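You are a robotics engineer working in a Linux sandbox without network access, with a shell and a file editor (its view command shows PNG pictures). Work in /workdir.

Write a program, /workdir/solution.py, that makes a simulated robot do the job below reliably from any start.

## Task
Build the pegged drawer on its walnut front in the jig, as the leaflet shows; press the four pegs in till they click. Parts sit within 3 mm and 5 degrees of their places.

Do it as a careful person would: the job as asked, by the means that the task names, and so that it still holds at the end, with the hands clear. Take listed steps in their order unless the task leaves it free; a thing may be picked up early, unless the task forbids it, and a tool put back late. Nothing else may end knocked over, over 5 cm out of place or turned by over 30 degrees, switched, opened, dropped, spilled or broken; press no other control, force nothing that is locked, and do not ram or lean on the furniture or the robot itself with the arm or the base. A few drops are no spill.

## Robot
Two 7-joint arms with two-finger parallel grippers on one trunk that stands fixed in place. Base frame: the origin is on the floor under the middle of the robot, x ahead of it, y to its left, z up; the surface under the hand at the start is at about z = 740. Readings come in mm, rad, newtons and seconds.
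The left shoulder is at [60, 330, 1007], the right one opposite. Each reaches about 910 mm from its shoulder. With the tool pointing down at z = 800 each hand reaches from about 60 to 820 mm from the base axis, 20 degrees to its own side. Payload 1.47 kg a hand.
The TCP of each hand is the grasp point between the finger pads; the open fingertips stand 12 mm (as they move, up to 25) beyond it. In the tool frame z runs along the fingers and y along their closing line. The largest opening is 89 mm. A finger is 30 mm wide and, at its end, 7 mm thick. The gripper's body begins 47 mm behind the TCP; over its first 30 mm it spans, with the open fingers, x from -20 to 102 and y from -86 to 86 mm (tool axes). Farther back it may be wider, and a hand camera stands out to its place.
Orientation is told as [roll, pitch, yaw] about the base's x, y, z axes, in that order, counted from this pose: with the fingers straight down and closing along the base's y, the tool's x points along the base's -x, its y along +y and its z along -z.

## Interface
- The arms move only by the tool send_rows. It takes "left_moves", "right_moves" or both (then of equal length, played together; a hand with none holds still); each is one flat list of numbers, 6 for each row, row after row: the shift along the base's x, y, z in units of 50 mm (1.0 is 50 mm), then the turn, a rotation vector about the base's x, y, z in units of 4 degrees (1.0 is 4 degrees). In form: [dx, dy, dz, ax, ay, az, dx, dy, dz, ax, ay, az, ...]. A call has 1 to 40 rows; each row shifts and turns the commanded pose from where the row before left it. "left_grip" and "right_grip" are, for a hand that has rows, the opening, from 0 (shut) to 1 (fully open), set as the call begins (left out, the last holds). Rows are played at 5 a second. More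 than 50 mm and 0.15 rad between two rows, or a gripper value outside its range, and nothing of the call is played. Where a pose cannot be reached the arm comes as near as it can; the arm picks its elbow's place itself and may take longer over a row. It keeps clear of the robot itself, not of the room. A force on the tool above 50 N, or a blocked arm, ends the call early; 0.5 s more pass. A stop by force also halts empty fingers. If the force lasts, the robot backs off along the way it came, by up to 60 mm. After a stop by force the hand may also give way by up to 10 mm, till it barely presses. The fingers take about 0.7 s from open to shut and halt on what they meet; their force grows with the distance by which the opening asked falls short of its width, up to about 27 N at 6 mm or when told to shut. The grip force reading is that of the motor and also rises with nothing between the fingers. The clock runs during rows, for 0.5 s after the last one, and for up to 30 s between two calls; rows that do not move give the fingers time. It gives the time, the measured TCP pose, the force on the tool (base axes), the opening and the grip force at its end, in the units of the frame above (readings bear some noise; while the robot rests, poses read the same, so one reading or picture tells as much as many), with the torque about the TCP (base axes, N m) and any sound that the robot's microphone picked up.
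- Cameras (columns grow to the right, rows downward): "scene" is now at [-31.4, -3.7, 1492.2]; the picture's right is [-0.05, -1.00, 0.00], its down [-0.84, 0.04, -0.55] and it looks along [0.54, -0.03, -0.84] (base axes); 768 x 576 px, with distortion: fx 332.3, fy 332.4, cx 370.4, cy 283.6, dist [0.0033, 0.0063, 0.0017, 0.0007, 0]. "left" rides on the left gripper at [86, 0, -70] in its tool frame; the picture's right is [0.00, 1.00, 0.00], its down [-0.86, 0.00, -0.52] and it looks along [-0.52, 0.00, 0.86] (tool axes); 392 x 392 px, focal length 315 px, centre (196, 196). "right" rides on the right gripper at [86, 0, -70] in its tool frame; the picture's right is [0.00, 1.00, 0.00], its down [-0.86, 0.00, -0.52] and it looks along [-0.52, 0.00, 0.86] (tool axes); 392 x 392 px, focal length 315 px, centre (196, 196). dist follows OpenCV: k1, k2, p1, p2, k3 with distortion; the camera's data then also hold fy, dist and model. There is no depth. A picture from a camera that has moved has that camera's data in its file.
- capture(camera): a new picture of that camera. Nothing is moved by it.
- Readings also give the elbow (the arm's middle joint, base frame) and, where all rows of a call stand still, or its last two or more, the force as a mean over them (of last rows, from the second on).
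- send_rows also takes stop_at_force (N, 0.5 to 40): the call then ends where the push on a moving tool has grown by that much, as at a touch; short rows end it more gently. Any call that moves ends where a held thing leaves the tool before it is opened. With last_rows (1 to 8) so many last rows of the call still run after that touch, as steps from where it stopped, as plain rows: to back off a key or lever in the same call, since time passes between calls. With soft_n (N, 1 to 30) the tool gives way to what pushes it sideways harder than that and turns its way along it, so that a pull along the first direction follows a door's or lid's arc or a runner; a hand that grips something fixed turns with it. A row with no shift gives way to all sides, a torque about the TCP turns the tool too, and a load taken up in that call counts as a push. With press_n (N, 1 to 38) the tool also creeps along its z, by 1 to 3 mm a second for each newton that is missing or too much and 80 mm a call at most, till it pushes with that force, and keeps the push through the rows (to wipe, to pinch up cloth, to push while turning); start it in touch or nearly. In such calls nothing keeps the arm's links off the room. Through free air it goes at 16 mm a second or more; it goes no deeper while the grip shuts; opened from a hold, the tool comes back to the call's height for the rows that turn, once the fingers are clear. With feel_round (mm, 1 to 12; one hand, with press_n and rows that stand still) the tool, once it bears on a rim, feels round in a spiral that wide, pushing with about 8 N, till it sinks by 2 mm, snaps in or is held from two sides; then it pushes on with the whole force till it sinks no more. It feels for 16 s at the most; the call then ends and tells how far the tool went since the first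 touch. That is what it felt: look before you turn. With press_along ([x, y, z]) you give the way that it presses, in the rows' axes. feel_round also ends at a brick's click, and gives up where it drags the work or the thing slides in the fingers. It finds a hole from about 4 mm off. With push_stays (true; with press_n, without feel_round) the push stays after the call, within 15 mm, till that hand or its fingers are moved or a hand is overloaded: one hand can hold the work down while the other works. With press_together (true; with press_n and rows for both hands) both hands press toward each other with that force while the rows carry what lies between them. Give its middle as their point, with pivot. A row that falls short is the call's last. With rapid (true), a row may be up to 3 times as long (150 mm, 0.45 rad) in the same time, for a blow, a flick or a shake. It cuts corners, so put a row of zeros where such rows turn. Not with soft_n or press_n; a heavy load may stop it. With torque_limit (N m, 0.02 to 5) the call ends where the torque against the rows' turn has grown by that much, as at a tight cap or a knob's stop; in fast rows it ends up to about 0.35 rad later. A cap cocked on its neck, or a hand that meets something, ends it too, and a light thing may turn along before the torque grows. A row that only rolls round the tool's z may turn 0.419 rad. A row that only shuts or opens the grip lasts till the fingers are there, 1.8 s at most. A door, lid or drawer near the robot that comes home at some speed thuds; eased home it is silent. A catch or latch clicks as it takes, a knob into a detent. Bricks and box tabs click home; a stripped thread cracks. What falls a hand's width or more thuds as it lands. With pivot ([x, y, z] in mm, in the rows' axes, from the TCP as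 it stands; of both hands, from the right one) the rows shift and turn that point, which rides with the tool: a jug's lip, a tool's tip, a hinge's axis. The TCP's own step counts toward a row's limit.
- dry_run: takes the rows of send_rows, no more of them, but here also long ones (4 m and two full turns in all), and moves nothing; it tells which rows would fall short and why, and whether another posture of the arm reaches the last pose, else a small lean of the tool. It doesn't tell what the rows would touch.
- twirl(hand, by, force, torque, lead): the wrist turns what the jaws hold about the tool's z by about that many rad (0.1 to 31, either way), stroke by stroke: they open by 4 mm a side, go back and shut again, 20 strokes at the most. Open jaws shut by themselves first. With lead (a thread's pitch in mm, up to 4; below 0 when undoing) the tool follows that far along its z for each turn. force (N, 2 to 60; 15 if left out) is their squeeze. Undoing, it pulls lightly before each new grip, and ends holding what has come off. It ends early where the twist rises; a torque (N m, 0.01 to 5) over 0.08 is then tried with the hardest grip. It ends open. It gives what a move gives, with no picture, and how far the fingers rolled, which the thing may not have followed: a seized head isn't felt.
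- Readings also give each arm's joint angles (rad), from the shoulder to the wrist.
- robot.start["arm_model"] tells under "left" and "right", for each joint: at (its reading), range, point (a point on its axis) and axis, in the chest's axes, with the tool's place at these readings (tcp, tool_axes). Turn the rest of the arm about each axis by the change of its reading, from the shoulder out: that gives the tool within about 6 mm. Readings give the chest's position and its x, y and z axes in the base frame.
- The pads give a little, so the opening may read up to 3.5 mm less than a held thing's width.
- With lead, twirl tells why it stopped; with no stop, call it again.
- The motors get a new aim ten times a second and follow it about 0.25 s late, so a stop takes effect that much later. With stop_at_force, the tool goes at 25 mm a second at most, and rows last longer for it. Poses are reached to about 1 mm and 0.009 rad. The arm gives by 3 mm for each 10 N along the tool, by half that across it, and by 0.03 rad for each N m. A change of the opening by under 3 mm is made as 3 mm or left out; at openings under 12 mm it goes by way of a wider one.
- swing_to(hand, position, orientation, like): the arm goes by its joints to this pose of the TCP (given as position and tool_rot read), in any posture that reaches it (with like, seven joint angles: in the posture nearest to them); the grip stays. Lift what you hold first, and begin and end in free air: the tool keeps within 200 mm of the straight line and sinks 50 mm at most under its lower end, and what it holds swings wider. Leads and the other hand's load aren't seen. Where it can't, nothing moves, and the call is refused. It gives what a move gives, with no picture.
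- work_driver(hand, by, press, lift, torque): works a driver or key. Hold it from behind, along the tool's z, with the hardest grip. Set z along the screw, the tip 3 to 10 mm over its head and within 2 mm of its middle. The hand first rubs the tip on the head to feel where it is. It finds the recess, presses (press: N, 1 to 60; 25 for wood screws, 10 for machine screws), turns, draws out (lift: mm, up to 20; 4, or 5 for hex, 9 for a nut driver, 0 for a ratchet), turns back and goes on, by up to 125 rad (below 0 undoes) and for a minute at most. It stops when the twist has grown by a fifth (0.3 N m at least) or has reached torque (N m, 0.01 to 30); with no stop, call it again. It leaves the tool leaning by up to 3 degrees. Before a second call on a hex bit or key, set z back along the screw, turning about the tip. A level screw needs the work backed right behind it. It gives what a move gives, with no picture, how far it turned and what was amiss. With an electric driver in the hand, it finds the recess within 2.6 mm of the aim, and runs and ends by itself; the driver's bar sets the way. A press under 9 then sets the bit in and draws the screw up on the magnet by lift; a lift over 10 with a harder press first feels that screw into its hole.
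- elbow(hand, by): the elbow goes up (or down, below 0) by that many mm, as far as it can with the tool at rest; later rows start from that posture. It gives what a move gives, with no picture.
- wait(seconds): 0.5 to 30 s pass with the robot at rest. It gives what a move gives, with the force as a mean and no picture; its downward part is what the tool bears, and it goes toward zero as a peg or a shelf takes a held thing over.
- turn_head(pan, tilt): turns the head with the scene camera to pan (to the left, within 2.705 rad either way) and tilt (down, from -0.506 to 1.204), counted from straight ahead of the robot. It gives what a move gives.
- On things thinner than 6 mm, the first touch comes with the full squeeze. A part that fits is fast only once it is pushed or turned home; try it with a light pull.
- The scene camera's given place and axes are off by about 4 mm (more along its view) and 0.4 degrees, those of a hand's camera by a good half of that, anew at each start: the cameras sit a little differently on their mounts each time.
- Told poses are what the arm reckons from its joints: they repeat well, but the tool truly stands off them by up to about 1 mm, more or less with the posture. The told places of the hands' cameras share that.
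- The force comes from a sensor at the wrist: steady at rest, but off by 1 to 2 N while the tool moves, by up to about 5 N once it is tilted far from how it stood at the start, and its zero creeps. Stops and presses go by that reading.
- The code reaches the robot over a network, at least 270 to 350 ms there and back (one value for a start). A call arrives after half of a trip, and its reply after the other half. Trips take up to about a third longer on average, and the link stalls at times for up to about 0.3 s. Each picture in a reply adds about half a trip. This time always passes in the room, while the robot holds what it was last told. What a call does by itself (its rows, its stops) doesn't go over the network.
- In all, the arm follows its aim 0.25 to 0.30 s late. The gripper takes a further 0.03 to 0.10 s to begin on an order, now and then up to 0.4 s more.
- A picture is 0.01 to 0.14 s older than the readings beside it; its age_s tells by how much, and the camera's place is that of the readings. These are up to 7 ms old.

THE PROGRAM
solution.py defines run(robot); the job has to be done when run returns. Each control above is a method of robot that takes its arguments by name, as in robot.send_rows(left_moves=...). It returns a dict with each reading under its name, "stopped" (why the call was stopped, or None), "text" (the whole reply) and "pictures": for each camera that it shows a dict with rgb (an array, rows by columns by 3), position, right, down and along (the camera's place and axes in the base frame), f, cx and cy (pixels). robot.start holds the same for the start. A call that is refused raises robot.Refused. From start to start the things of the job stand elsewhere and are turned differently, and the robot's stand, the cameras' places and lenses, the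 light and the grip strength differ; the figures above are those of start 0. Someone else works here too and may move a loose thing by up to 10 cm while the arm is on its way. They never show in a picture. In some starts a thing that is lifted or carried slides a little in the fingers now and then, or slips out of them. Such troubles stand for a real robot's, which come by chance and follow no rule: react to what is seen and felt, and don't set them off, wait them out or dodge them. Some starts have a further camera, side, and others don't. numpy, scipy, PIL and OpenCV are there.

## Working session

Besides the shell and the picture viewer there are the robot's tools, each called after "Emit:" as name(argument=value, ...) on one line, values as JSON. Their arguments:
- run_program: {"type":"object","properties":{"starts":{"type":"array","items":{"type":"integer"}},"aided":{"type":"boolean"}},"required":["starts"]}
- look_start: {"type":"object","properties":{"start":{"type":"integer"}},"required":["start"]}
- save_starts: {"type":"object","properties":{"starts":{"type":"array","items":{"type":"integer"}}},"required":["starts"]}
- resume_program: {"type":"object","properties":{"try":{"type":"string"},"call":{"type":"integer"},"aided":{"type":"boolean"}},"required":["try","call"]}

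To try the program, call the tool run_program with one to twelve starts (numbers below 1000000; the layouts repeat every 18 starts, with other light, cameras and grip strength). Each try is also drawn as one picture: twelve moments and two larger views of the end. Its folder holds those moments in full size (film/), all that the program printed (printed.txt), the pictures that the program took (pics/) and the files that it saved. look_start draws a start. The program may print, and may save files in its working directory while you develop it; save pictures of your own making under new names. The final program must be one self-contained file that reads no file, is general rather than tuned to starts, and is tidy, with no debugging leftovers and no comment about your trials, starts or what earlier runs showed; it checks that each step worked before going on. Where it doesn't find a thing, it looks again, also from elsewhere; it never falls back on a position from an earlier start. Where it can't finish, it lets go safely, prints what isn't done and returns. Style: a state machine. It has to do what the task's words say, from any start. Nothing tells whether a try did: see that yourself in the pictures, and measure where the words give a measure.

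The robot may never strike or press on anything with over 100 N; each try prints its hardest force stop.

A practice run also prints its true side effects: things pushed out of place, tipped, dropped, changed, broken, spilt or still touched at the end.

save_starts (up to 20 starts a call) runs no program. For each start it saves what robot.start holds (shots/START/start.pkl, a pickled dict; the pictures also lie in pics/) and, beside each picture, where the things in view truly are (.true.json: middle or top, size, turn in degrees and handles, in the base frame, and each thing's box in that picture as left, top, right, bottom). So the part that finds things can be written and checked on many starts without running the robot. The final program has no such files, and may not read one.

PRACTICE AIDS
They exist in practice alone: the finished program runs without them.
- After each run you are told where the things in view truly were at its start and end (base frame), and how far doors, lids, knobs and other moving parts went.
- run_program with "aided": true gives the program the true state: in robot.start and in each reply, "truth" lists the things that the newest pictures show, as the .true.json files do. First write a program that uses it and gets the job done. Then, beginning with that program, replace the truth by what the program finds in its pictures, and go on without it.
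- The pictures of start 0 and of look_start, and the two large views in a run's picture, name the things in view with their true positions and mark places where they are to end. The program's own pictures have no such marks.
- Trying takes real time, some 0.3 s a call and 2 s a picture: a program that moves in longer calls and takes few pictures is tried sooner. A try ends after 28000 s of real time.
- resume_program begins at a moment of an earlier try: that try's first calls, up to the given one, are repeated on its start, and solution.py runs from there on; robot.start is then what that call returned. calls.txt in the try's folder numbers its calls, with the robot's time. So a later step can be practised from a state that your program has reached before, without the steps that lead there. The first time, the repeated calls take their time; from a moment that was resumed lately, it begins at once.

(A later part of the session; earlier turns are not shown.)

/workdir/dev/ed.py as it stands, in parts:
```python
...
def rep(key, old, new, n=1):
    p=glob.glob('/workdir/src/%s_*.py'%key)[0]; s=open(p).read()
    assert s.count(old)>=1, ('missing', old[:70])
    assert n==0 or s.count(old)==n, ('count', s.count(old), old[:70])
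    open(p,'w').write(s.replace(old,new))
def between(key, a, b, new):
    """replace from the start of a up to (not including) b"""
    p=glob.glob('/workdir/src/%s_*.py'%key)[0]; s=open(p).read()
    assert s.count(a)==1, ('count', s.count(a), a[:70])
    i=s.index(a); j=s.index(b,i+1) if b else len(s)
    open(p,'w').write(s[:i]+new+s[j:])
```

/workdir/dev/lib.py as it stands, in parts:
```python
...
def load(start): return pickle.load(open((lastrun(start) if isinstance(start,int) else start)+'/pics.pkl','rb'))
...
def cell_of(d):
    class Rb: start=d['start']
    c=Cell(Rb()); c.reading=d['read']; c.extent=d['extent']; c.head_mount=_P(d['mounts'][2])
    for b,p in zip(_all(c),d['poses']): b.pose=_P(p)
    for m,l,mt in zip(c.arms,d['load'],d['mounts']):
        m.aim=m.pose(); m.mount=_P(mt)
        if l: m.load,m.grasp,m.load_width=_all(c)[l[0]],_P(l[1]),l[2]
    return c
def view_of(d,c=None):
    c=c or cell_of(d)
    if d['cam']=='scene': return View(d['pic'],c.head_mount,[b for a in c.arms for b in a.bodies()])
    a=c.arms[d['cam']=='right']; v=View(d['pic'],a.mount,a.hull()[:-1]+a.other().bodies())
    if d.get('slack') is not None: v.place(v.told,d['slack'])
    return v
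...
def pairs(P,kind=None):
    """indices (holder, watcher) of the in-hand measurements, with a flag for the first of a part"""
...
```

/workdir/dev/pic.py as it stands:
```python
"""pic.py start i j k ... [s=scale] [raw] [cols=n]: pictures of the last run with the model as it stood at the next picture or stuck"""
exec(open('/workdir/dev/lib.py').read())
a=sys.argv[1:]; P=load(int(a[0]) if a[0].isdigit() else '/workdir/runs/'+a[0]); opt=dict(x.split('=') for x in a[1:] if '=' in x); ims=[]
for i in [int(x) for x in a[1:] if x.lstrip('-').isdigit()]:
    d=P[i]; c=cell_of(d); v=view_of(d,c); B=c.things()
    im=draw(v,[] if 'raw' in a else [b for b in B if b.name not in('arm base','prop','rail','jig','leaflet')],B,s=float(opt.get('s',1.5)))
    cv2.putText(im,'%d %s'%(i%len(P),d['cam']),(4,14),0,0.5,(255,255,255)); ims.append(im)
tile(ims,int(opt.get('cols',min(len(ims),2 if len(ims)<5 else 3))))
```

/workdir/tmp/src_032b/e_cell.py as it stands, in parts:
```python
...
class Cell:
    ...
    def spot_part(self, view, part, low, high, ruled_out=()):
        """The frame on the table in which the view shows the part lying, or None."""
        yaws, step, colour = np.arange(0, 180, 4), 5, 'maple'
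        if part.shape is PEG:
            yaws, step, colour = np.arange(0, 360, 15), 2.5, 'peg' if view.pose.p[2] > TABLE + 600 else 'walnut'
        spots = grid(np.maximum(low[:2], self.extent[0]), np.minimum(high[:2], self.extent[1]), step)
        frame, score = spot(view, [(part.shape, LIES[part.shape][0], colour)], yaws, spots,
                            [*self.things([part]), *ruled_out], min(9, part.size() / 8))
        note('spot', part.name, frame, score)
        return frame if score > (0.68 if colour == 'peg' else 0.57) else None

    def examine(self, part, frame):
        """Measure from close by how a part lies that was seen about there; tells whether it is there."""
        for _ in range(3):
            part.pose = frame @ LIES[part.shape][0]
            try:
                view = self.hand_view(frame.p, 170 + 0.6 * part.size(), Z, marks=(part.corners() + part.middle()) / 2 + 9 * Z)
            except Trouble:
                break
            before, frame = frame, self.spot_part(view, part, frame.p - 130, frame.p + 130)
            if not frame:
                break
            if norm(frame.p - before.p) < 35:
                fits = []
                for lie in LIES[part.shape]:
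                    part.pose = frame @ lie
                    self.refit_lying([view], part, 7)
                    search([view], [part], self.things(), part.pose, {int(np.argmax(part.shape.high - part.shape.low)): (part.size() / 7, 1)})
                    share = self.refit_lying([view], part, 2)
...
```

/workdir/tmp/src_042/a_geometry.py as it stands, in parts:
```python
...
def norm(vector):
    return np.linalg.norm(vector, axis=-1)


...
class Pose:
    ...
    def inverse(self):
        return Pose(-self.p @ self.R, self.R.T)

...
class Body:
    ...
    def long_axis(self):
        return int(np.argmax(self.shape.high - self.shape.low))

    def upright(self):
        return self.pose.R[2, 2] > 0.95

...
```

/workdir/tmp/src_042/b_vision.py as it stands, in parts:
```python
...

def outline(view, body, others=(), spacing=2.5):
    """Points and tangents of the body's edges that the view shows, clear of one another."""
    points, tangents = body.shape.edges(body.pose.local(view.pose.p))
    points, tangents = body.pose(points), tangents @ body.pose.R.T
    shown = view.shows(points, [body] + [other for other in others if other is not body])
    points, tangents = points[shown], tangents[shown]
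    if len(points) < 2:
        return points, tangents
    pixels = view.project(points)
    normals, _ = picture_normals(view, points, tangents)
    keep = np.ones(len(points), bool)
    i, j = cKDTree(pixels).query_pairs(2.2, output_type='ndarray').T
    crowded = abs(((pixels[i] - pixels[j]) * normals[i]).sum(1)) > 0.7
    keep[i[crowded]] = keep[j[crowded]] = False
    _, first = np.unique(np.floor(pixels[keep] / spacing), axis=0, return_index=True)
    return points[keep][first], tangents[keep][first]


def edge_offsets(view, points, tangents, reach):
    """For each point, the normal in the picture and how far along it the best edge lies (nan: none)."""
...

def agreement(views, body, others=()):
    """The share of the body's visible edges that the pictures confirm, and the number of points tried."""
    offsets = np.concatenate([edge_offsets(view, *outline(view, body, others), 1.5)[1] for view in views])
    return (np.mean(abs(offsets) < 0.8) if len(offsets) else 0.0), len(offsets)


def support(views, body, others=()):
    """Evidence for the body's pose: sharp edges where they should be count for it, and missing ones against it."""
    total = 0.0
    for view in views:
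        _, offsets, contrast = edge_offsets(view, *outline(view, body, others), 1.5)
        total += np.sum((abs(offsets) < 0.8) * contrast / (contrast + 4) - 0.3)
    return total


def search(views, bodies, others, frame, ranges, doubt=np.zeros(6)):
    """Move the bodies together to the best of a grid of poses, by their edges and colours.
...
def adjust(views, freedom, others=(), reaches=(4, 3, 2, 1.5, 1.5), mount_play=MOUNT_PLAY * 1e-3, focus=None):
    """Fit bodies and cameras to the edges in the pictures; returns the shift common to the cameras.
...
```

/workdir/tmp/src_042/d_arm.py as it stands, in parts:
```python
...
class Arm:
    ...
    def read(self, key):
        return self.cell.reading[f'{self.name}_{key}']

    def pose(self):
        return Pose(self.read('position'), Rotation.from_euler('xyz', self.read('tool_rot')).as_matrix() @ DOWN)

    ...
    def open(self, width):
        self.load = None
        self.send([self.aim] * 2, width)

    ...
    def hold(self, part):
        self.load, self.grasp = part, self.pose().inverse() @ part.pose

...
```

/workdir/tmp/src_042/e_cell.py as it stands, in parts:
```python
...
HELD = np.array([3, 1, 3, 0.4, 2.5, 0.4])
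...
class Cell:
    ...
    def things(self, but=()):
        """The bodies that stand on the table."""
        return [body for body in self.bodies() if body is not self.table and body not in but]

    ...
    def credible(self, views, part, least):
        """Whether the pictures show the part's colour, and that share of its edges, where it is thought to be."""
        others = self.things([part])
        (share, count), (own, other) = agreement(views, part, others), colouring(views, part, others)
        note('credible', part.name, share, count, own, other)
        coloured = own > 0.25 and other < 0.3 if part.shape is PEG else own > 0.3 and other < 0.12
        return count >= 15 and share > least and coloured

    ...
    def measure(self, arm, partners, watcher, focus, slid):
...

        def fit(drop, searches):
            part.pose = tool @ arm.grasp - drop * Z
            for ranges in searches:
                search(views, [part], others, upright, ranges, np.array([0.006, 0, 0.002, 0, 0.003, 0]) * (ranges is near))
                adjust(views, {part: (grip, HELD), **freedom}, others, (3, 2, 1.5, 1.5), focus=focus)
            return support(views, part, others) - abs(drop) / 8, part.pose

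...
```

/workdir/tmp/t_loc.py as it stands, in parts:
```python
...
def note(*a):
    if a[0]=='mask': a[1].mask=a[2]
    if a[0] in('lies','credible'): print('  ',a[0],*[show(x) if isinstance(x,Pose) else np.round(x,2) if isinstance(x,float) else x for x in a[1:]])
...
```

```bash
cd /workdir && grep -nE "pic|^enter|TROUBLE|^plan" runs/042_start128/log.txt | sed -n 38,70p | cut -c1-100; sed -n '/^SHOULDER/,/^RAIL/p' src/a_geometry.py; grep -n "SHOULDER\|^BACK\|^SIDES" src/a_geometry.py
```

```text
168:  pic 34 right t=300
180:  pic 35 right t=330
181:  pic 36 left t=330
186:  pic 37 right t=338
187:  pic 38 left t=338
192:  pic 39 right t=343
193:  pic 40 left t=343
196:enter back [-0.52  0.9  -1.12] [0.0, -0.4, 2.1]
198:  pic 41 right t=345
199:  pic 42 left t=345
204:  pic 43 right t=350
205:  pic 44 left t=350
208:enter back [-0.35 -0.96 -0.92] [-0.7, -0.3, 1.9]
210:  pic 45 right t=352
211:  pic 46 left t=352
216:  pic 47 right t=356
217:  pic 48 left t=356
220:enter back [-0.18 -0.44 -1.16] [-0.2, -0.3, 2.1]
222:  pic 49 right t=359
223:  pic 50 left t=359
228:  pic 51 right t=363
229:  pic 52 left t=363
232:enter back [-0.39  0.24 -1.13] [-0.1, -0.1, 1.7]
234:  pic 53 right t=366
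235:  pic 54 left t=366
240:  pic 55 right t=370
241:  pic 56 left t=370
244:enter back [-0.34  0.15 -1.16] [-0.2, -0.1, 2.6]
246:  pic 57 right t=372
247:  pic 58 left t=372
252:  pic 59 right t=377
253:  pic 60 left t=377
256:enter back [-0.43  0.63 -1.26] [-0.4, -0.1, 2.4]
SHOULDER = 161.0            # the height of a side under the back
PEG_LENGTH, PEG_SHANK = 38.0, 28.0
PEG_SLOPE = 6.0             # of a peg that lies on the table
PEG_ROWS = (-15.0, 13.5)    # the pegs' places along x, from the middle of the front

FRONT = Block((-42, 42, -125, 125, -18, 0),
              [(-28.4, 38.4, way * PITCH - 7.9, way * PITCH + 7.9, -HOUSING_DEPTH, 0) for way in (-1, 1)]
              + [(26.1, 31.9, 7.9 - PITCH, PITCH - 7.9, -6, 0)], [(-12, 0, 0, 12)], lambda x, y, z: z < -9.5, 'walnut')
SIDES = {way: Block((-33, 33, -7.5, 7.5, 0, 171),
                    [(-33, 21, -7.5, 7.5, SHOULDER, 171), (21, 27, *sorted((-7.5 * way, -1.5 * way)), 0, 171)],
                    [(row - 5, 0, SHOULDER, 4.3) for row in PEG_ROWS], colour='maple') for way in (1, -1)}
BACK = Block((-29, 29, -122, 122, -15, 0),
             [(-25.6, 29, way * PITCH - 8.1, way * PITCH + 8.1, -15, -10) for way in (-1, 1)],
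             [(row + 3, way * PITCH, z, 4.3) for row in PEG_ROWS for way in (-1, 1) for z in (0, -10)], colour='maple')
BOTTOM = Block((-2.5, 2.5, -105.5, 105.5, -89, 89), vague=lambda x, y, z: (abs(y) > 100) & (z < -83), colour='maple')
PEG = Turned([(0, 3), (1.5, 4), (PEG_SHANK, 4), (PEG_SHANK + 0.01, 6.5), (37, 6.5), (PEG_LENGTH, 5.5)],
             rims=(0, 3, 5), colour='walnut')

# The fixtures have their origins on the table. The leaflet's origin is the middle of its foot.
JIG = Block((-66, 66, -155, 155, 0, 12), colour='maple')
JIG_BARS = [Block((-62, 62, -90, 90, 12, 24), colour='grey'), Block((-30, 30, -145, 145, 12, 24), colour='grey')]
SIDE_STAND = Block((-59, 47, -61.5, 61.5, 0, 30), colour='grey')
BOTTOM_STAND = Block((-24, 24, -120, 120, 0, 30), colour='grey')
RACK_HOLES = (-54, -18, 18, 54)
RACK = Block((-20, 20, -75.5, 75.5, 0, 24), holes=[(0, y, 24, 4.3) for y in RACK_HOLES], colour='grey')
LEAFLET = Block((0, 4, -210, 210, 0, 306))
RAIL = Block((-4, 30, -700, 700, 0, 110))
268:SHOULDER = 161.0            # the height of a side under the back
276:SIDES = {way: Block((-33, 33, -7.5, 7.5, 0, 171),
277:                    [(-33, 21, -7.5, 7.5, SHOULDER, 171), (21, 27, *sorted((-7.5 * way, -1.5 * way)), 0, 171)],
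278:                    [(row - 5, 0, SHOULDER, 4.3) for row in PEG_ROWS], colour='maple') for way in (1, -1)}
279:BACK = Block((-29, 29, -122, 122, -15, 0),
```

```bash
cd /workdir && python3 dev/pic.py 042_start128 51 52 s=2 cols=2
```

```text
(no output)
```

View /workdir/tmp/m.png

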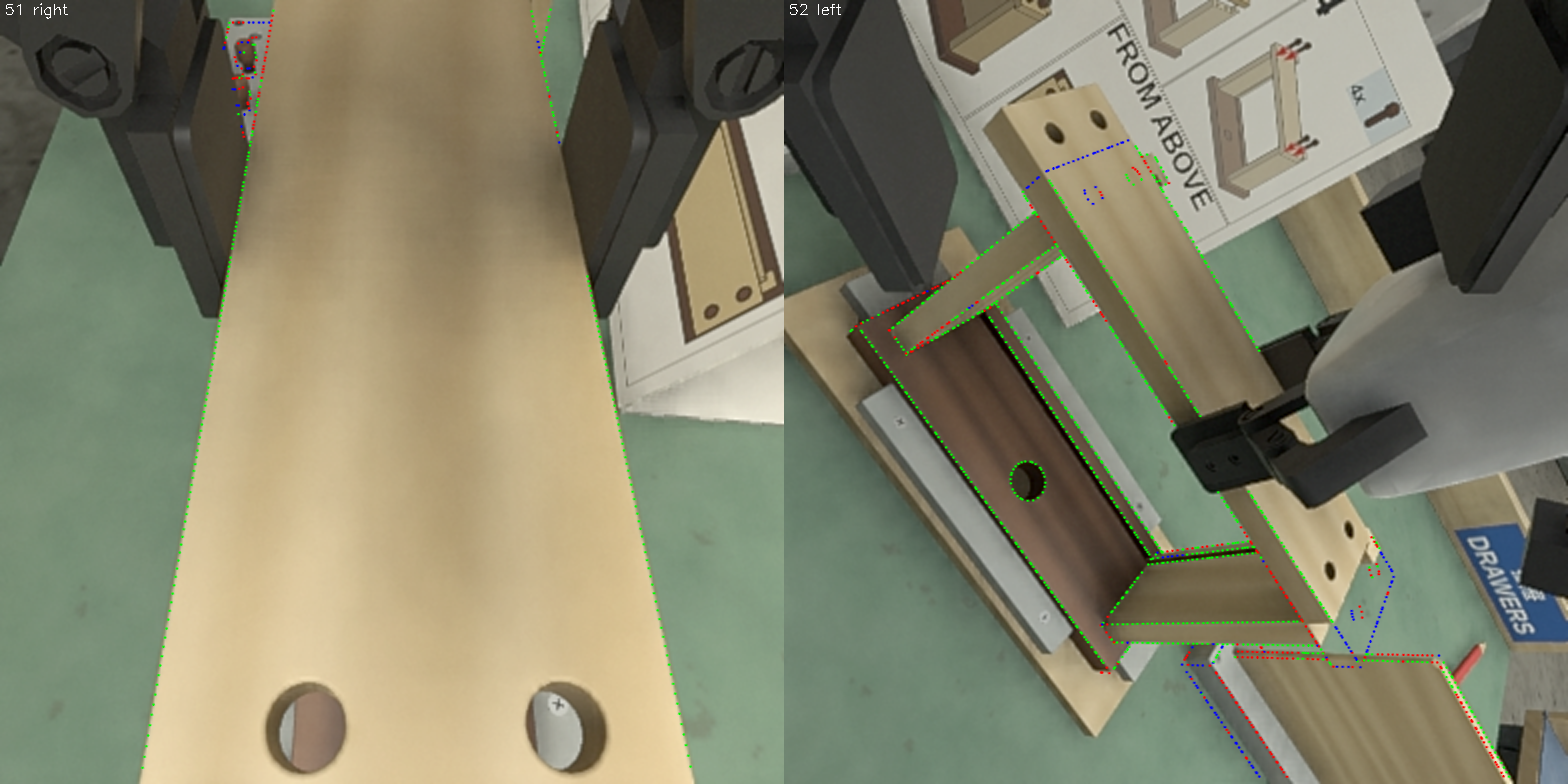

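```bash
cd /workdir && python3 dev/pic.py 042_start130 25 26 27 s=1.3 cols=3; grep -n "measure back" runs/042_start128/log.txt | head -1; sed -n 160,180p runs/042_start128/log.txt | cut -c1-130
```

```text
182:measure back [576.09 -46.06 971.52  -2.01  -0.14   0.34] 2 in hand moved [ 0.69  3.43  0.42  0.23 -0.02  0.15]
  swing l t=283.5 p=[ 406.8   21.8 1174.5] tilt=[-25.8 -15.1] yaw=40.1 F=[-2.0, -0.3, 0.8] w=35.2 q=[ 0.7 -0.4 -0.   2.   0.2  1. 
  send l t=285.4 p=[ 406.8   20.9 1174.5] tilt=[-26.2 -14.9] yaw=39.9 F=[-2.3, -0.1, 0.4] w=88.8 q=[ 0.7 -0.4 -0.   2.   0.2  1.  
  send r t=286.9 p=[483.6  47.2 862.8] tilt=[ -0.7 -44.9] yaw=59.2 F=[0.3, 0.1, 0.3] w=88.8 q=[ 0.5  0.3  0.4  2.1 -1.4  0.7 -2.1]
makes way left
  swing l t=290.4 p=[ 149.7  709.8 1106.9] tilt=[0.  0.2] yaw=-99.8 F=[0.1, 0.1, 0.2] w=88.8 q=[-1.3 -0.3 -0.   1.9 -0.   1.5  0.1
  swing r t=293.7 p=[ 444.1 -375.6 1107.5] tilt=[-42.3 -14.7] yaw=-141.4 F=[0.5, 0.1, 0.5] w=88.8 q=[ 0.1 -0.5  0.2  2.3 -0.7  1.3
  swing r t=297.1 p=[ 507.6 -489.2 1070.4] tilt=[ 0. -0.] yaw=66.0 F=[0.4, -0.1, 0.3] w=88.8 q=[-0.3 -0.  -0.   1.8 -0.   1.4  1.6
  send r t=300.4 p=[ 507.1 -488.2  807.6] tilt=[-0.1  0.2] yaw=66.0 F=[0.4, -0.2, 0.1] w=76.0 q=[-0.3  0.3 -0.   2.2  0.   0.7  1.
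  pic 34 right t=300
refit back [ 508.52 -487.11  754.9     0.1    -0.03  -23.91] 1.00 350
refit back [ 508.58 -486.98  754.62    0.15   -0.03  -23.91] 1.00 348
credible back 1.00 348 0.99 0.00
  send r t=302.3 p=[ 508.5 -486.7  806.5] tilt=[-0.1  0. ] yaw=66.0 F=[0.4, 0.0, 0.0] w=76.0 q=[-0.3  0.3 -0.   2.2  0.   0.7  1.6
  send r t=305.3 p=[ 508.5 -486.7  761.8] tilt=[-0.1  0.2] yaw=66.0 F=[0.3, -0.1, 0.4] w=76.0 q=[-0.3  0.4  0.   2.2 -0.   0.5  1.
  send r t=307.1 p=[ 508.2 -486.6  762. ] tilt=[-0.1  0.2] yaw=66.1 F=[0.2, 0.0, 0.3] w=57.6 q=[-0.3  0.4  0.   2.2 -0.   0.5  1.7
  send r t=309.2 p=[ 508.4 -486.4  791.8] tilt=[-0.1  0.2] yaw=66.0 F=[0.4, -0.1, -1.1] w=57.6 q=[-0.3  0.3  0.   2.2 -0.   0.6  1
  send r t=320.6 p=[575.4 -48.9 978.4] tilt=[-2.2 -0.1] yaw=90.2 F=[0.4, -0.2, -1.0] w=57.6 q=[ 0.2  0.4  0.3  1.5 -0.2  1.3  2.2]
  swing l t=324.9 p=[ 405.5  433.6 1113.5] tilt=[ -4.3 -15.5] yaw=133.4 F=[-0.4, 0.1, 0.0] w=88.8 q=[-0.3 -0.6 -0.   2.2  0.2  1.3
  swing l t=327.6 p=[ 462.4   34.7 1070.2] tilt=[-25.9 -14.9] yaw=14.9 F=[-2.1, -0.1, 0.3] w=88.8 q=[ 0.6 -0.3 -0.   2.2  0.3  0.8
  send l t=330.4 p=[ 461.8   35.3 1041.6] tilt=[-39.1 -22.5] yaw=40.2 F=[-2.9, -0.2, 0.5] w=88.8 q=[ 0.7 -0.3 -0.1  2.4  0.8  0.4 
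  pic 35 right t=330
```

View /workdir/tmp/m.png

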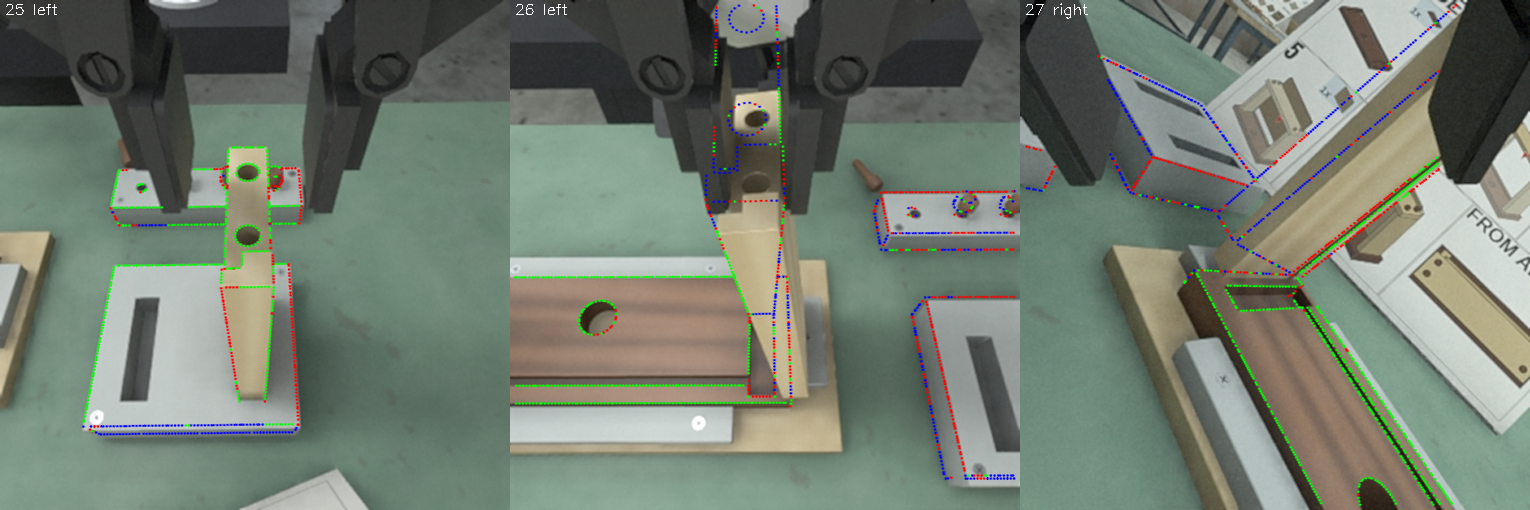

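```bash
cd /workdir && cat tmp/t_mc.py; ls tmp/*.py; ls runs | wc -l; ls runs | cut -d_ -f1 | uniq -c | tail -12
```

```text
"""random lying poses: what the planner makes of them"""
exec(open('/workdir/dev/lib.py').read())
import time,collections
kind=sys.argv[1]; rng=np.random.default_rng(int(sys.argv[2])); N=int(sys.argv[3])
runs=sorted(glob.glob('/workdir/runs/036_*')); stat=collections.Counter()
def fake_travel(arm,goal,width):
    q=arm.chain.solve(goal); top,qt=arm.aloft(goal,q)
    r=arm.cell.reading=dict(arm.cell.reading)
    for a,p,j in ((arm,top,qt),(arm.other(),arm.other().home,arm.other().chain.solve(arm.other().home))):
        r[a.name+'_position']=p.p; r[a.name+'_tool_rot']=Rotation.from_matrix(p.R@DOWN).as_euler('xyz'); r[a.name+'_joint angles']=j; a.aim=p
    return bool(list(itertools.islice(arm.routes(top,goal,arm.surface(width)),1)))
for n in range(N):
    run=runs[rng.integers(len(runs))]
    if run.endswith('103'): continue
    P=load(run); idx={'peg':(9,10,11,12),'side':(5,6),'back':(7,)}[kind]
    i=[i for i,w,f in pairs(P,lambda k:k in idx)]; i=i[rng.integers(len(i))]
    c=cell_of(P[i]); arm=[a for a in c.arms if a.load][0]; part=arm.load; arm.load=None; here=part.pose.p
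    f={'peg':lambda:PegFitting(c,part,1 if here[1]>c.front.pose.p[1] else -1,PEG_ROWS[int(here[0]>c.front.pose.p[0])]),'side':lambda:SideFitting(c,1 if part is c.sides[1] else -1),'back':lambda:BackFitting(c)}[kind]()
    others=c.things([part]); src={'peg':c.rack.pose.p,'side':c.side_stand.pose.p,'back':c.front.pose.p-(50,300,0)}[kind]
    while True:
        p=src+rng.random()*(here-src)+rng.normal(0,90,3); p[2]=TABLE
        lie=(90*Y,) if kind=='peg' else (90*X,-90*X,90*Y,-90*Y) if kind=='side' else (0*X,180*Y,180*Y,90*Y,-90*Y)
        part.pose=placed(p,rng.uniform(0,360))@Pose(R=turn(lie[rng.integers(len(lie))])); part.pose=rested(part)
        sk=part.pose(part.shape.skin(4))
        if c.on_table(sk,10) and clearance(sk,others)>0.5: break
    if rng.random()<0.6:
        # slide toward the nearest thing and line up with it
        for _ in range(400):
            best=part.pose; gap=lambda q:np.min([b.distance(q(part.shape.skin(part.size()/10))) for b in others],axis=0)
            cand=part.pose.turned(rng.normal(0,3)*Z,part.middle())+np.append(rng.normal(0,4,2),0)
            g=gap(cand)
            if g.min()>0.3 and g.mean()<gap(best).mean(): part.pose=cand
    near=sorted((round(float(b.distance(part.skin()).min())),b.name) for b in others)[:2]
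    pose=part.pose; t=time.time(); res=None
    for attempt in range(3):
        part.pose=pose
        if f.plan(): how='direct'
        elif f.plan_shift(): how='shift'
        else: how='nudge'
        if how=='nudge':
            class Stop(Exception): pass
            def go(tool,ap,op): raise Stop(tool,ap)
            f.go_to=go
            try: f.nudge()
            except Trouble: res='NONE'; break
            except Stop as e: tool,ap=e.args; op=0
        else: tool=part.pose@f.grip.pose; ap=tool@Pose(-f.approach*Z); op=f.grip.opening
        if fake_travel(f.arm,ap,op): res=how+'*'*attempt; break
        f.tried.append([f.arm,tool,np.inf])
    stat[res]+=1; part.pose=pose
    if res not in ("direct","shift"): print(n,run[-3:],res,part.middle().round(),round(heading(part.pose.R[:,part.long_axis()])),part.pose.R[2].round(),near,'%.0fs'%(time.time()-t),flush=True)
print(stat)
tmp/a.py
tmp/e.py
tmp/e1.py
tmp/e2.py
tmp/e3.py
tmp/m.py
tmp/t1.py
tmp/t2.py
tmp/t3.py
tmp/t4.py
tmp/t5.py
tmp/t6.py
tmp/t_a.py
tmp/t_blob.py
tmp/t_cm.py
tmp/t_col.py
tmp/t_cov.py
tmp/t_ex.py
tmp/t_flip.py
tmp/t_h2.py
tmp/t_hull.py
tmp/t_k.py
tmp/t_lin.py
tmp/t_lin2.py
tmp/t_lin3.py
tmp/t_loc.py
tmp/t_m2.py
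tmp/t_mc.py
tmp/t_meas.py
tmp/t_pc.py
tmp/t_plan.py
tmp/t_prof.py
tmp/t_sat.py
tmp/t_sh.py
tmp/t_st.py
tmp/t_st2.py
tmp/t_stuck.py
tmp/t_sw.py
tmp/t_sw2.py
tmp/t_tip.py
tmp/t_tone.py
tmp/t_w.py
tmp/t_watch.py
149
      1 031
     12 032
     12 033
      1 034
     12 035
     12 036
      3 037
     10 038
      8 039
     12 040
      8 041
     12 042
```

```bash
cd /workdir && cat tmp/t_meas.py | head -40; python3 - <<'E'
import glob,re,numpy as np
for f in sorted(glob.glob('runs/03[2-7]*/log.txt')+glob.glob('runs/04[02]*/log.txt')):
    L=open(f).read().split('\n')
    for i,l in enumerate(L):
        m=re.match(r'measure (.*?) \[(.*?)\] (\d) in hand moved \[(.*?)\]',l)
        if m:
            v=np.array(m[4].split(),float)
            big=np.linalg.norm(v[:3])>(4 if m[1]!='peg' else 3) or (np.linalg.norm(v[3:5] if m[1]=='peg' else v[3:])>(2 if m[1]!='peg' else 7))
            if big: print(f[5:17],m[1],m[3],v,L[i+1][-22:])
E
```

```text
"""replay first in-hand measurements, with made-up slides"""
exec(open('/workdir/dev/lib.py').read())
import time
last={}
def note(*a):
    if a[0]=='measure': last['m']=a
    if a[0]=='credible': last['c']=a
def replay(P,i,w,step=None,slipped=True):
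    d=P[i]; c=cell_of(d); a=c.arms[d['cam']=='right']; part=a.load
    vs=[view_of(P[k],c) for k in (i,w) if k is not None]
    for v in vs: v.place(v.told)
    tool=a.pose(); prior=tool@a.grasp
    if step is not None: prior=prior.turned(tool.R[:,1]*step[2],tool(15*Z))+unit(np.cross(tool.R[:,1],Z))*step[0]+Z*step[1]
    part.pose=prior; a.grasp=tool.inverse()@prior
    a.look=lambda:vs[0]; o=a.other(); o.look=lambda:vs[-1]
    k=_all(c).index(part)
    partners=[c.front]+([] if k in(5,6) else [*c.sides.values()])+([c.back] if k>7 else [])
    key=np.zeros(3) if k!=8 else np.array([0,o.way*105.5,-89])
    try: c.measure(a,partners,o if w is not None else None,prior(key),slipped)
    except Trouble: print('TROUBLE')
    return part.pose,last['c'],last['m'],c,vs
if __name__=='__main__':
  kind={'peg':lambda k:k>=9,'side':lambda k:k in(5,6),'back':lambda k:k==7,'bottom':lambda k:k==8}[sys.argv[1]]
  rng=np.random.default_rng(0)
  for s in sys.argv[2:]:
    P=load('/workdir/runs/032_start'+s)
    for i,w,first in pairs(P,kind):
        if not first: continue
        t=time.time(); ref,sh,m,_,_=replay(P,i,w); t=time.time()-t; errs=[]
        for _ in range(3):
            st=np.array([rng.normal(0,1.5)+(_==2)*(sys.argv[1]=='back')*40,rng.uniform(2,8),rng.normal(0,3 if sys.argv[1]=='peg' else 1)])
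            p=replay(P,i,w,st)[0]; errs.append(norm(p.p-ref.p))
        print(s,i,'W' if w else '-','moved',show(m[5]),m[3],'share %.2f col %.2f %.2f'%(sh[2],sh[4],sh[5]),'errs',np.round(errs,1),'%.1fs'%t,flush=True)
033_start10/ peg 3 [ 1.44 -0.09 -4.42  0.23 -8.88  0.07] peg 0.62 132 0.49 0.16
033_start10/ peg 2 [ 1.58 -0.34 -3.15 -0.05 -6.36  0.14] peg 0.57 104 0.41 0.11
033_start10/ peg 3 [ 1.53 -0.36 -3.25 -0.12 -6.47  0.15] peg 0.60 107 0.40 0.11
033_start10/ bottom 2 [  0.21  -1.62 -14.6    0.35  -0.13  -0.36] tom 0.90 474 0.98 0.00
033_start16/ back 2 [ 0.35  2.08 -6.24 -0.48 -0.02  0.03] ack 0.88 589 0.98 0.00
033_start16/ bottom 2 [ 0.89 -0.77 -4.85 -0.42 -0.37 -0.08] tom 0.92 429 0.93 0.06
033_start17/ peg 2 [ 1.98  4.3  -1.58  3.01 -2.49 -0.03] peg 0.76 108 0.75 0.18
033_start6/l peg 2 [-2.6   1.32 -1.29  0.76 -0.12 -0.01] peg 0.70 118 0.75 0.14
035_start12/ right side 1 [-0.12  4.65  0.36  2.26  0.12 -0.18] ide 0.83 739 0.99 0.00
035_start12/ bottom 2 [-0.29  1.25 -3.8  -0.15  0.01 -0.08] tom 0.95 419 0.98 0.02
035_start15/ bottom 2 [ 0.29 -5.01  1.47  0.17 -0.04 -0.22] tom 0.88 413 1.00 0.00
035_start22/ left side 2 [ 0.41 -0.15 -5.21 -0.19  0.79  0.34] ide 0.89 633 1.00 0.00
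035_start25/ left side 2 [-22.36   0.96   2.45   0.37   7.79   0.46] ide 0.44 603 0.85 0.13
035_start25/ left side 3 [-38.34   1.42   5.13   0.63  15.47  -0.07] ide 0.40 611 0.90 0.10
035_start25/ left side 2 [-18.45   1.98   0.87   0.74   6.17   0.53] ide 0.43 614 0.86 0.10
035_start25/ left side 3 [-34.8    1.02   2.42   0.45  15.14   0.73] ide 0.47 623 0.90 0.09
035_start25/ left side 2 [ -4.72   2.95 -23.69   1.33   2.1   -1.07] ide 0.68 602 0.95 0.01
035_start25/ left side 1 [ 4.46  1.93 -1.87  0.79 -1.61 -0.4 ] ide 0.67 617 0.97 0.00
035_start25/ back 2 [ 0.44  1.23 -5.51 -0.65  0.21  0.05] ack 0.97 581 0.97 0.00
035_start6/l back 2 [ 0.68  1.21 -6.06 -0.42  0.1   0.14] ack 0.94 670 0.98 0.00
035_start6/l peg 2 [-2.88 -0.22 -2.02  0.22 -0.32  0.01] peg 0.80 108 0.82 0.05
035_start6/l peg 2 [-0.28 -0.59  3.15 -0.12  1.41 -0.  ] peg 0.70 122 0.80 0.04
036_start100 left side 2 [ -0.33   1.   -20.57   0.25   0.17   0.19] ide 0.86 660 1.00 0.00
036_start102 peg 2 [-1.31  0.1  -4.77 -0.63 10.52  0.07]  peg 0.67 97 0.67 0.25
036_start104 left side 2 [  0.09  -0.26 -14.6   -0.21   0.34   0.02] ide 0.89 749 1.00 0.00
036_start104 bottom 2 [ 1.   -1.55 -3.91  0.3   0.06 -0.29] tom 0.89 451 1.00 0.00
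036_start106 back 3 [ 3.400e-01  6.035e+01  3.900e-01 -1.000e-02 -9.000e-02 -1.800e-01] ack 0.58 654 0.76 0.22
036_start106 back 3 [ 4.900e-01  5.668e+01  9.300e-01 -2.000e-02 -5.000e-02 -1.500e-01] ack 0.58 638 0.77 0.22
036_start106 back 3 [ 0.35 71.05  0.62 -0.11 -0.09 -0.21] ack 0.66 611 0.80 0.18
036_start108 back 2 [-0.31 -3.89  1.14  0.15 -1.89 -0.01] ack 0.95 573 1.00 0.00
036_start109 right side 2 [ 2.56 -0.18 -7.62 -0.28 -1.03  0.21] ide 0.84 523 0.98 0.00
036_start109 right side 2 [-12.06   1.79   3.31   0.63   5.04   0.18] ide 0.85 512 0.98 0.00
036_start111 right side 2 [ -0.44   1.75 -19.68   0.22   0.53   0.2 ] ide 0.93 526 1.00 0.00
037_start103 right side 2 [  2.43   1.85 -15.07   0.54  -0.97  -0.11] ide 0.89 671 1.00 0.00
037_start103 back 2 [-0.21 -2.5  -4.    0.47 -0.24 -0.09] ack 0.93 702 0.95 0.00
040_start112 bottom 1 [ 0.54 -2.54 -3.79 -1.28 -0.18 -0.24] tom 0.89 414 0.98 0.00
040_start112 bottom 2 [-0.13 -7.69  1.92 -6.52 -0.17 -0.06] tom 0.88 399 0.96 0.00
040_start113 left side 1 [-4.09 -0.28 -0.89  0.09  1.03  0.15] ide 0.88 654 1.00 0.00
040_start114 bottom 2 [-0.3  -0.56 -3.95 -0.63 -0.07 -0.09] tom 0.90 425 0.98 0.00
040_start115 peg 2 [-0.7  -0.66 -3.14  1.31  0.61 -0.02] peg 0.79 107 0.76 0.17
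040_start115 bottom 2 [-0.1   1.   -5.33 -0.45 -0.21 -0.14] tom 0.94 444 0.97 0.03
040_start116 bottom 1 [ 0.06  0.38 -4.05  0.04 -0.01 -0.05] tom 0.89 440 0.98 0.00
040_start117 right side 2 [ 0.95  0.65 -4.54 -0.   -0.02 -0.  ] ide 0.85 589 1.00 0.00
040_start120 left side 2 [-0.81 -0.35 -3.95 -0.23  0.34  0.38] ide 0.87 606 1.00 0.00
040_start121 right side 2 [ -0.46   1.32 -21.29   0.37  -0.17   0.05] ide 0.93 587 1.00 0.00
040_start122 peg 2 [ 1.000e-02 -2.180e+00  1.000e+00 -1.323e+01 -4.820e+00 -4.000e-02]  peg 0.58 95 0.55 0.11
042_start124 peg 2 [-0.54 -2.05 -2.49  0.46  1.02  0.01] peg 0.77 133 0.80 0.04
042_start125 left side 2 [ 0.09 -0.3  -5.16 -0.45  0.43  0.39] ide 0.87 630 1.00 0.00
042_start126 back 2 [-0.05 -3.02 -4.46  0.13 -0.03 -0.05] ack 0.95 567 1.00 0.00
042_start126 bottom 2 [-0.   -0.99 -4.41  0.35 -0.21 -0.03] tom 0.93 425 0.97 0.03
042_start130 left side 2 [-19.53   1.13   2.86   0.52   6.21   0.45] ide 0.33 618 0.88 0.11
042_start130 left side 3 [-39.3    0.06   2.94   0.51  15.98   0.99] ide 0.44 632 0.88 0.11
042_start130 left side 2 [-17.92   1.51  -1.81   0.56   7.13  -0.38] ide 0.32 613 0.89 0.10
042_start130 left side 3 [-35.64   1.37  -5.52   1.    15.06   2.1 ] ide 0.46 620 0.92 0.08
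042_start130 left side 2 [-20.15  -0.06  -1.84  -0.14   5.4   -0.09] ide 0.31 600 0.87 0.11
042_start130 left side 3 [-34.76   1.76  -6.32   0.76  14.78   1.5 ] ide 0.45 646 0.91 0.09
042_start130 left side 2 [ 1.16 -4.62 -0.53 -2.17 -0.13  0.35] ide 0.95 666 1.00 0.00
042_start132 peg 2 [-14.19   0.13  14.3   -0.02  16.36  -0.  ] peg 0.28 129 0.30 0.41
042_start132 peg 3 [-3.488e+01 -3.700e-01  2.746e+01  4.000e-02  5.454e+01 -1.000e-02] peg 0.52 111 0.61 0.32
042_start132 peg 2 [-1.974e+01 -1.090e+00 -2.250e+00  7.000e-02  1.459e+01  1.000e-02] peg 0.39 137 0.46 0.44
042_start132 peg 3 [-33.62  -0.21  26.47  -0.14  50.95   0.08] peg 0.41 113 0.57 0.31
042_start132 peg 2 [ 6.780e+00  4.520e+00 -9.500e-01  6.020e+00 -1.061e+01 -1.000e-02] peg 0.54 123 0.11 0.85
042_start132 peg 3 [ 8.590e+00  5.470e+00  1.945e+01  2.393e+01 -4.150e+01 -3.000e-02]  peg 0.64 72 0.33 0.51
042_start132 peg 2 [ 6.83  5.14 -1.59  5.81 -9.91  0.01] peg 0.54 127 0.11 0.83
042_start132 peg 3 [ 12.1    8.01  12.3   20.83 -35.74   0.05]  peg 0.56 84 0.34 0.57
042_start132 peg 2 [  7.49   5.07  -1.61   5.89 -10.65  -0.02] peg 0.62 128 0.11 0.82
042_start132 peg 3 [ 13.51   8.98  10.11  20.5  -35.17   0.04]  peg 0.40 85 0.26 0.64
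```

```bash
cd /workdir && python3 dev/pic.py 042_start128 34 35 s=1.2 cols=2; grep -n "lies \[" runs/042_start128/log.txt
```

```text
71:lies [ 507.32 -488.78  755.48   -0.02   -0.02  -23.94]
674:lies [ 515.39 -470.27  755.3    -0.02   -0.03  -23.98]
694:lies [ 515.78 -470.46  755.1    -0.09    0.09  -23.95]
978:lies [520.35 361.33 743.66  92.11 -37.53  97.71]
```

View /workdir/tmp/m.png

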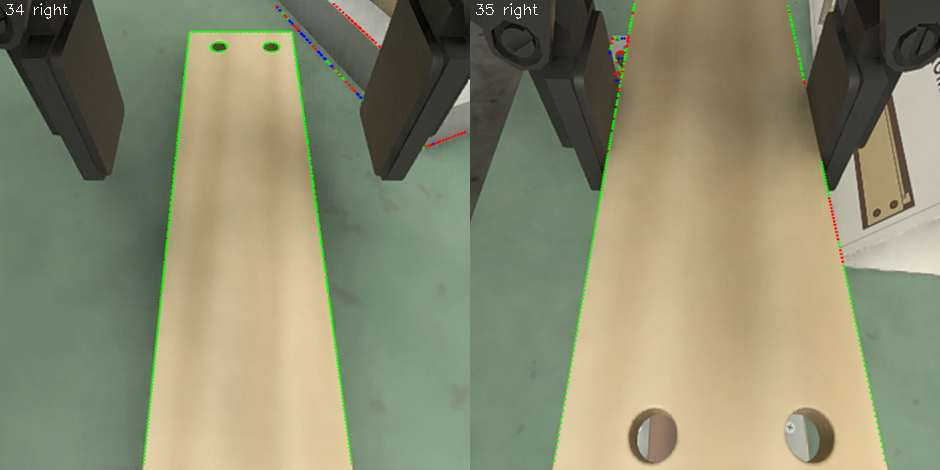

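```bash
cd /workdir && grep -n "def long_axis" -A4 src/a_geometry.py; cat > tmp/t_cross.py <<'E'
exec(open('/workdir/dev/lib.py').read())
import collections
S=collections.defaultdict(list)
def cross(vs,part,others):
    o=[];c=[]
    for v in vs:
        P,T=outline(v,part,others)
        if len(P)<2: continue
        o.append(edge_offsets(v,P,T,1.5)[1]); c.append(abs(T@part.pose.R[:,part.long_axis()])<0.9)
    o,c=np.concatenate(o),np.concatenate(c); g=abs(o)<0.8
    return g[c].mean() if c.any() else np.nan, c.sum(), g[~c].mean()
for run in sys.argv[1:]:
    P=load(run)
    for i,w,first in pairs(P):
        d=P[i]; c=cell_of(d); a=c.arms[d['cam']=='right']; part=a.load
        vs=[view_of(P[k],c) for k in (i,w) if k is not None]
        r=cross(vs,part,c.things([part])); name=part.name.split()[-1]
        p0=part.pose; bad=[]
        for s in (-15,15):
            part.pose=p0+s*p0.R[:,part.long_axis()]; bad.append(cross(vs,part,c.things([part]))[0])
        if '128' in run and name=='back' or '132' in run or '130' in run and name=='side': continue
        S[name].append((*r,*bad))
        if r[0]<0.45: print(run[-12:],i,w,name,np.round(r,2))
for k,v in S.items():
    v=np.array(v); print(k,len(v)); print(np.nanpercentile(v,(0,2,10,50,90,98,100),axis=0).T)
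E
(OMP_NUM_THREADS=1 timeout 550 python3 tmp/t_cross.py runs/042_* > tmp/o1.txt 2>&1 &  OMP_NUM_THREADS=1 timeout 550 python3 tmp/t_cross.py runs/040_* > tmp/o2.txt 2>&1; wait); cat tmp/o1.txt tmp/o2.txt
```

```text
253:    def long_axis(self):
254-        return int(np.argmax(self.shape.high - self.shape.low))
255-
256-    def upright(self):
257-        return self.pose.R[2, 2] > 0.95
042_start124 63 64 peg [ 0.43 46.    0.68]
side 60
[[  0.45   0.51   0.59   0.74   0.84   0.87   0.88]
 [ 91.   101.54 117.   157.   180.3  214.86 226.  ]
 [  0.86   0.87   0.9    0.95   0.98   0.99   0.99]
 [  0.06   0.07   0.09   0.14   0.21   0.27   0.27]
 [  0.     0.02   0.09   0.23   0.37   0.46   0.69]]
back 50
[[  0.55   0.66   0.73   0.87   0.98   1.     1.  ]
 [ 38.    41.92  44.    51.5  118.7  210.18 219.  ]
 [  0.81   0.86   0.9    0.94   0.97   0.98   0.98]
 [  0.08   0.09   0.11   0.21   0.35   0.42   0.43]
 [  0.04   0.08   0.13   0.2    0.39   0.41   0.47]]
peg 134
[[ 0.43  0.49  0.53  0.64  0.77  0.87  0.91]
 [38.   40.32 45.   52.   62.   67.   68.  ]
 [ 0.67  0.71  0.77  0.88  0.95  0.99  1.  ]
 [ 0.11  0.14  0.18  0.27  0.36  0.42  0.45]
 [ 0.04  0.07  0.11  0.19  0.31  0.35  0.37]]
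bottom 55
[[  0.64   0.66   0.72   0.91   0.98   0.99   0.99]
 [ 54.    58.32  67.4  201.   241.8  249.68 255.  ]
 [  0.52   0.59   0.69   0.83   0.92   0.97   0.98]
 [  0.01   0.01   0.02   0.05   0.15   0.25   0.46]
 [  0.06   0.11   0.17   0.24   0.33   0.43   0.44]]
040_start112 98 99 bottom [  0.44 237.     0.77]
040_start113 83 84 peg [ 0.45 49.    0.9 ]
040_start114 63 64 peg [ 0.43 42.    0.79]
040_start115 53 54 peg [ 0.42 43.    0.92]
side 72
[[  0.48   0.52   0.63   0.74   0.83   0.87   0.87]
 [106.   109.52 126.2  163.   196.   204.64 220.  ]
 [  0.86   0.87   0.91   0.95   0.97   0.98   0.99]
 [  0.05   0.06   0.1    0.14   0.24   0.25   0.27]
 [  0.04   0.06   0.08   0.2    0.33   0.45   0.47]]
back 60
[[ 0.76  0.8   0.86  0.95  0.99  1.    1.  ]
 [28.   33.54 40.8  51.   67.   68.82 70.  ]
 [ 0.83  0.84  0.89  0.95  0.97  0.98  1.  ]
 [ 0.05  0.08  0.1   0.2   0.31  0.38  0.42]
 [ 0.    0.05  0.08  0.23  0.33  0.43  0.46]]
peg 134
[[ 0.42  0.45  0.51  0.62  0.78  0.84  0.91]
 [23.   33.6  43.   52.   61.   66.   67.  ]
 [ 0.57  0.7   0.79  0.87  0.95  0.99  1.  ]
 [ 0.13  0.18  0.19  0.27  0.36  0.42  0.44]
 [ 0.04  0.06  0.1   0.19  0.29  0.35  0.41]]
bottom 61
[[  0.44   0.6    0.77   0.9    0.96   0.97   0.98]
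 [ 55.    61.2   66.   204.   243.   249.4  251.  ]
 [  0.56   0.57   0.65   0.87   0.94   0.96   0.97]
 [  0.01   0.01   0.02   0.06   0.17   0.26   0.28]
 [  0.14   0.15   0.16   0.22   0.32   0.36   0.38]]
```

```bash
cd /workdir && python3 - <<'E'
import sys; sys.path.insert(0,'/workdir/dev')
from ed import *
rep('b','''def outline(view, body, others=(), spacing=2.5):''','''def outline(view, body, others=(), spacing=2.5):''')
between('b','def agreement(','def support(','''def agreement(views, body, others=(), ends=False):
    """The share of the body's visible edges, or of those across its length, that the pictures confirm, and the number of points tried."""
    offsets, lengthwise = [], body.pose.R[:, body.long_axis()]
    for view in views:
        points, tangents = outline(view, body, others)
        offsets.extend(edge_offsets(view, points, tangents, 1.5)[1][abs(tangents @ lengthwise) < (0.9 if ends else 2)])
    return (np.mean(np.abs(offsets) < 0.8) if offsets else 0.0), len(offsets)


''')
between('e','''        def fit(drop, searches):''','''        part.pose = tool @ arm.grasp
        raise''','''        if part.shape is PEG:
            slides = [height * Z for height in (-12, -8, -4, 4)]
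        else:
            slides = [share * size * way for share in (-0.16, -0.08, 0.08, 0.16) for way in (Z, upright.R[:, 0])]

        def fit(slide, searches):
            part.pose = tool @ arm.grasp + slide
            for ranges in searches:
                search(views, [part], others, upright, ranges, np.array([0.006, 0, 0.002, 0, 0.003, 0]) * (ranges is near))
                adjust(views, {part: (grip, HELD), **freedom}, others, (3, 2, 1.5, 1.5), focus=focus)
            return support(views, part, others) - norm(slide) / 8, part.pose

        for searches in ([{}], [near, fine], [far, near, fine])[slid:]:
            if near in searches:
                adjust(views, freedom, others, (4, 3, 2))
                _, part.pose = max((fit(slide, searches) for slide in [0 * Z, *slides]), key=lambda result: result[0])
                adjust(views, {part: (grip, HELD), **freedom}, others, (1.5, 1.5), focus=focus)
            else:
                fit(0 * Z, searches)
            note('fitted', self, views)
            note('measure', part.name, part.pose, len(searches), 'in hand moved', (tool @ arm.grasp).inverse() @ part.pose)
            ends_seen = near in searches or part.shape is PEG or agreement(views, part, others, ends=True)[0] > 0.45
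            if ends_seen and self.credible(views, part, 0.45 if part.shape is PEG else 0.57):
                return arm.hold(part)
''')
E
sed -n '/def measure/,$p' src/e_cell.py; cat dev/ed.py; grep -n "fitted" -A12 dev/rec*.py | head -40
```

```text
    def measure(self, arm, partners, watcher, focus, slid):
        """Fit the held part and the parts that it is to join, in the pictures of its hand and of the watching one.

        Where the part may have slid in the fingers, or is not seen where it was, it is searched for first.
        """
        part, tool, others, size = arm.load, arm.pose(), self.things(), arm.load.size()
        views = [arm.look()] + ([watcher.look()] if watcher else [])
        for body in partners:
            body.pose = body.rest or body.pose
        freedom = {body: (body.pose, FIXED if body is self.front else STANDING * 0.6) for body in partners}
        grip, closing = tool @ Pose(15 * Z), tool.R[:, 1]
        upright = Pose(grip.p, np.array([unit(np.cross(closing, Z)), closing, unit(Z - closing[2] * closing)]).T)
        far = {0: (size / 2.5, 2), 2: (size / 4, 2), 4: (1200 / size + 9, 180 / size)}
        near = {0: (max(5, size / 20), 1), 2: (size / 11, 1), 4: (600 / size + 3, 100 / size)}
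        fine = {0: (2, 0.5), 2: (4, 0.5)}

        if part.shape is PEG:
            slides = [height * Z for height in (-12, -8, -4, 4)]
        else:
            slides = [share * size * way for share in (-0.16, -0.08, 0.08, 0.16) for way in (Z, upright.R[:, 0])]

        def fit(slide, searches):
            part.pose = tool @ arm.grasp + slide
            for ranges in searches:
                search(views, [part], others, upright, ranges, np.array([0.006, 0, 0.002, 0, 0.003, 0]) * (ranges is near))
                adjust(views, {part: (grip, HELD), **freedom}, others, (3, 2, 1.5, 1.5), focus=focus)
            return support(views, part, others) - norm(slide) / 8, part.pose

        for searches in ([{}], [near, fine], [far, near, fine])[slid:]:
            if near in searches:
                adjust(views, freedom, others, (4, 3, 2))
                _, part.pose = max((fit(slide, searches) for slide in [0 * Z, *slides]), key=lambda result: result[0])
                adjust(views, {part: (grip, HELD), **freedom}, others, (1.5, 1.5), focus=focus)
            else:
                fit(0 * Z, searches)
            note('fitted', self, views)
            note('measure', part.name, part.pose, len(searches), 'in hand moved', (tool @ arm.grasp).inverse() @ part.pose)
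            ends_seen = near in searches or part.shape is PEG or agreement(views, part, others, ends=True)[0] > 0.45
            if ends_seen and self.credible(views, part, 0.45 if part.shape is PEG else 0.57):
                return arm.hold(part)
        part.pose = tool @ arm.grasp
        raise Trouble(f'cannot see how the {part.name} sits in the fingers')
"""from ed import rep: rep(file, old, new)"""
import glob
def rep(key, old, new, n=1):
    p=glob.glob('/workdir/src/%s_*.py'%key)[0]; s=open(p).read()
    assert s.count(old)>=1, ('missing', old[:70])
    assert n==0 or s.count(old)==n, ('count', s.count(old), old[:70])
    open(p,'w').write(s.replace(old,new))
def between(key, a, b, new):
    """replace from the start of a up to (not including) b"""
    p=glob.glob('/workdir/src/%s_*.py'%key)[0]; s=open(p).read()
    assert s.count(a)==1, ('count', s.count(a), a[:70])
    i=s.index(a); j=s.index(b,i+1) if b else len(s)
    open(p,'w').write(s[:i]+new+s[j:])
22:    elif kind == 'fitted':
23-        cell, views = a
24-        for v in views:
25-            for d in _LOG['pics'][-6:]:
26-                if np.array_equal(d['pic']['rgb'][200], v.image[200]): d.update(poses=_state(cell)['poses'], slack=v.slack)
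27-    elif kind == 'mask': pass
28-    elif kind == 'stuck':
29-        arm, goal = a
30-        _LOG.setdefault('stuck', []).append(dict(arm=arm.name, goal=(goal.p, goal.R), **_state(arm.cell)))
31-        _LOG.setdefault('lines', []).append('stuck %s %s' % (arm.name, _f(goal)))
32-    elif kind in ('send', 'swing'):
33-        arm, st = a; r = arm.cell.reading; p = arm.pose(); tilt, yaw = tilt_and_yaw(p); _LOG['calls'] = _LOG.get('calls', 0) + 1
34-        _LOG.setdefault('lines', []).append('  %s %s t=%.1f p=%s tilt=%s yaw=%.1f F=%s w=%.1f q=%s %s %s' % (kind, arm.name[0], r['clock'], np.round(p.p, 1), np.round(tilt[:2], 1), yaw, arm.read('wrist_force'), arm.read('width'), np.round(arm.joints(), 1), (st or '')[:90], r.get('heard') or ''))
```

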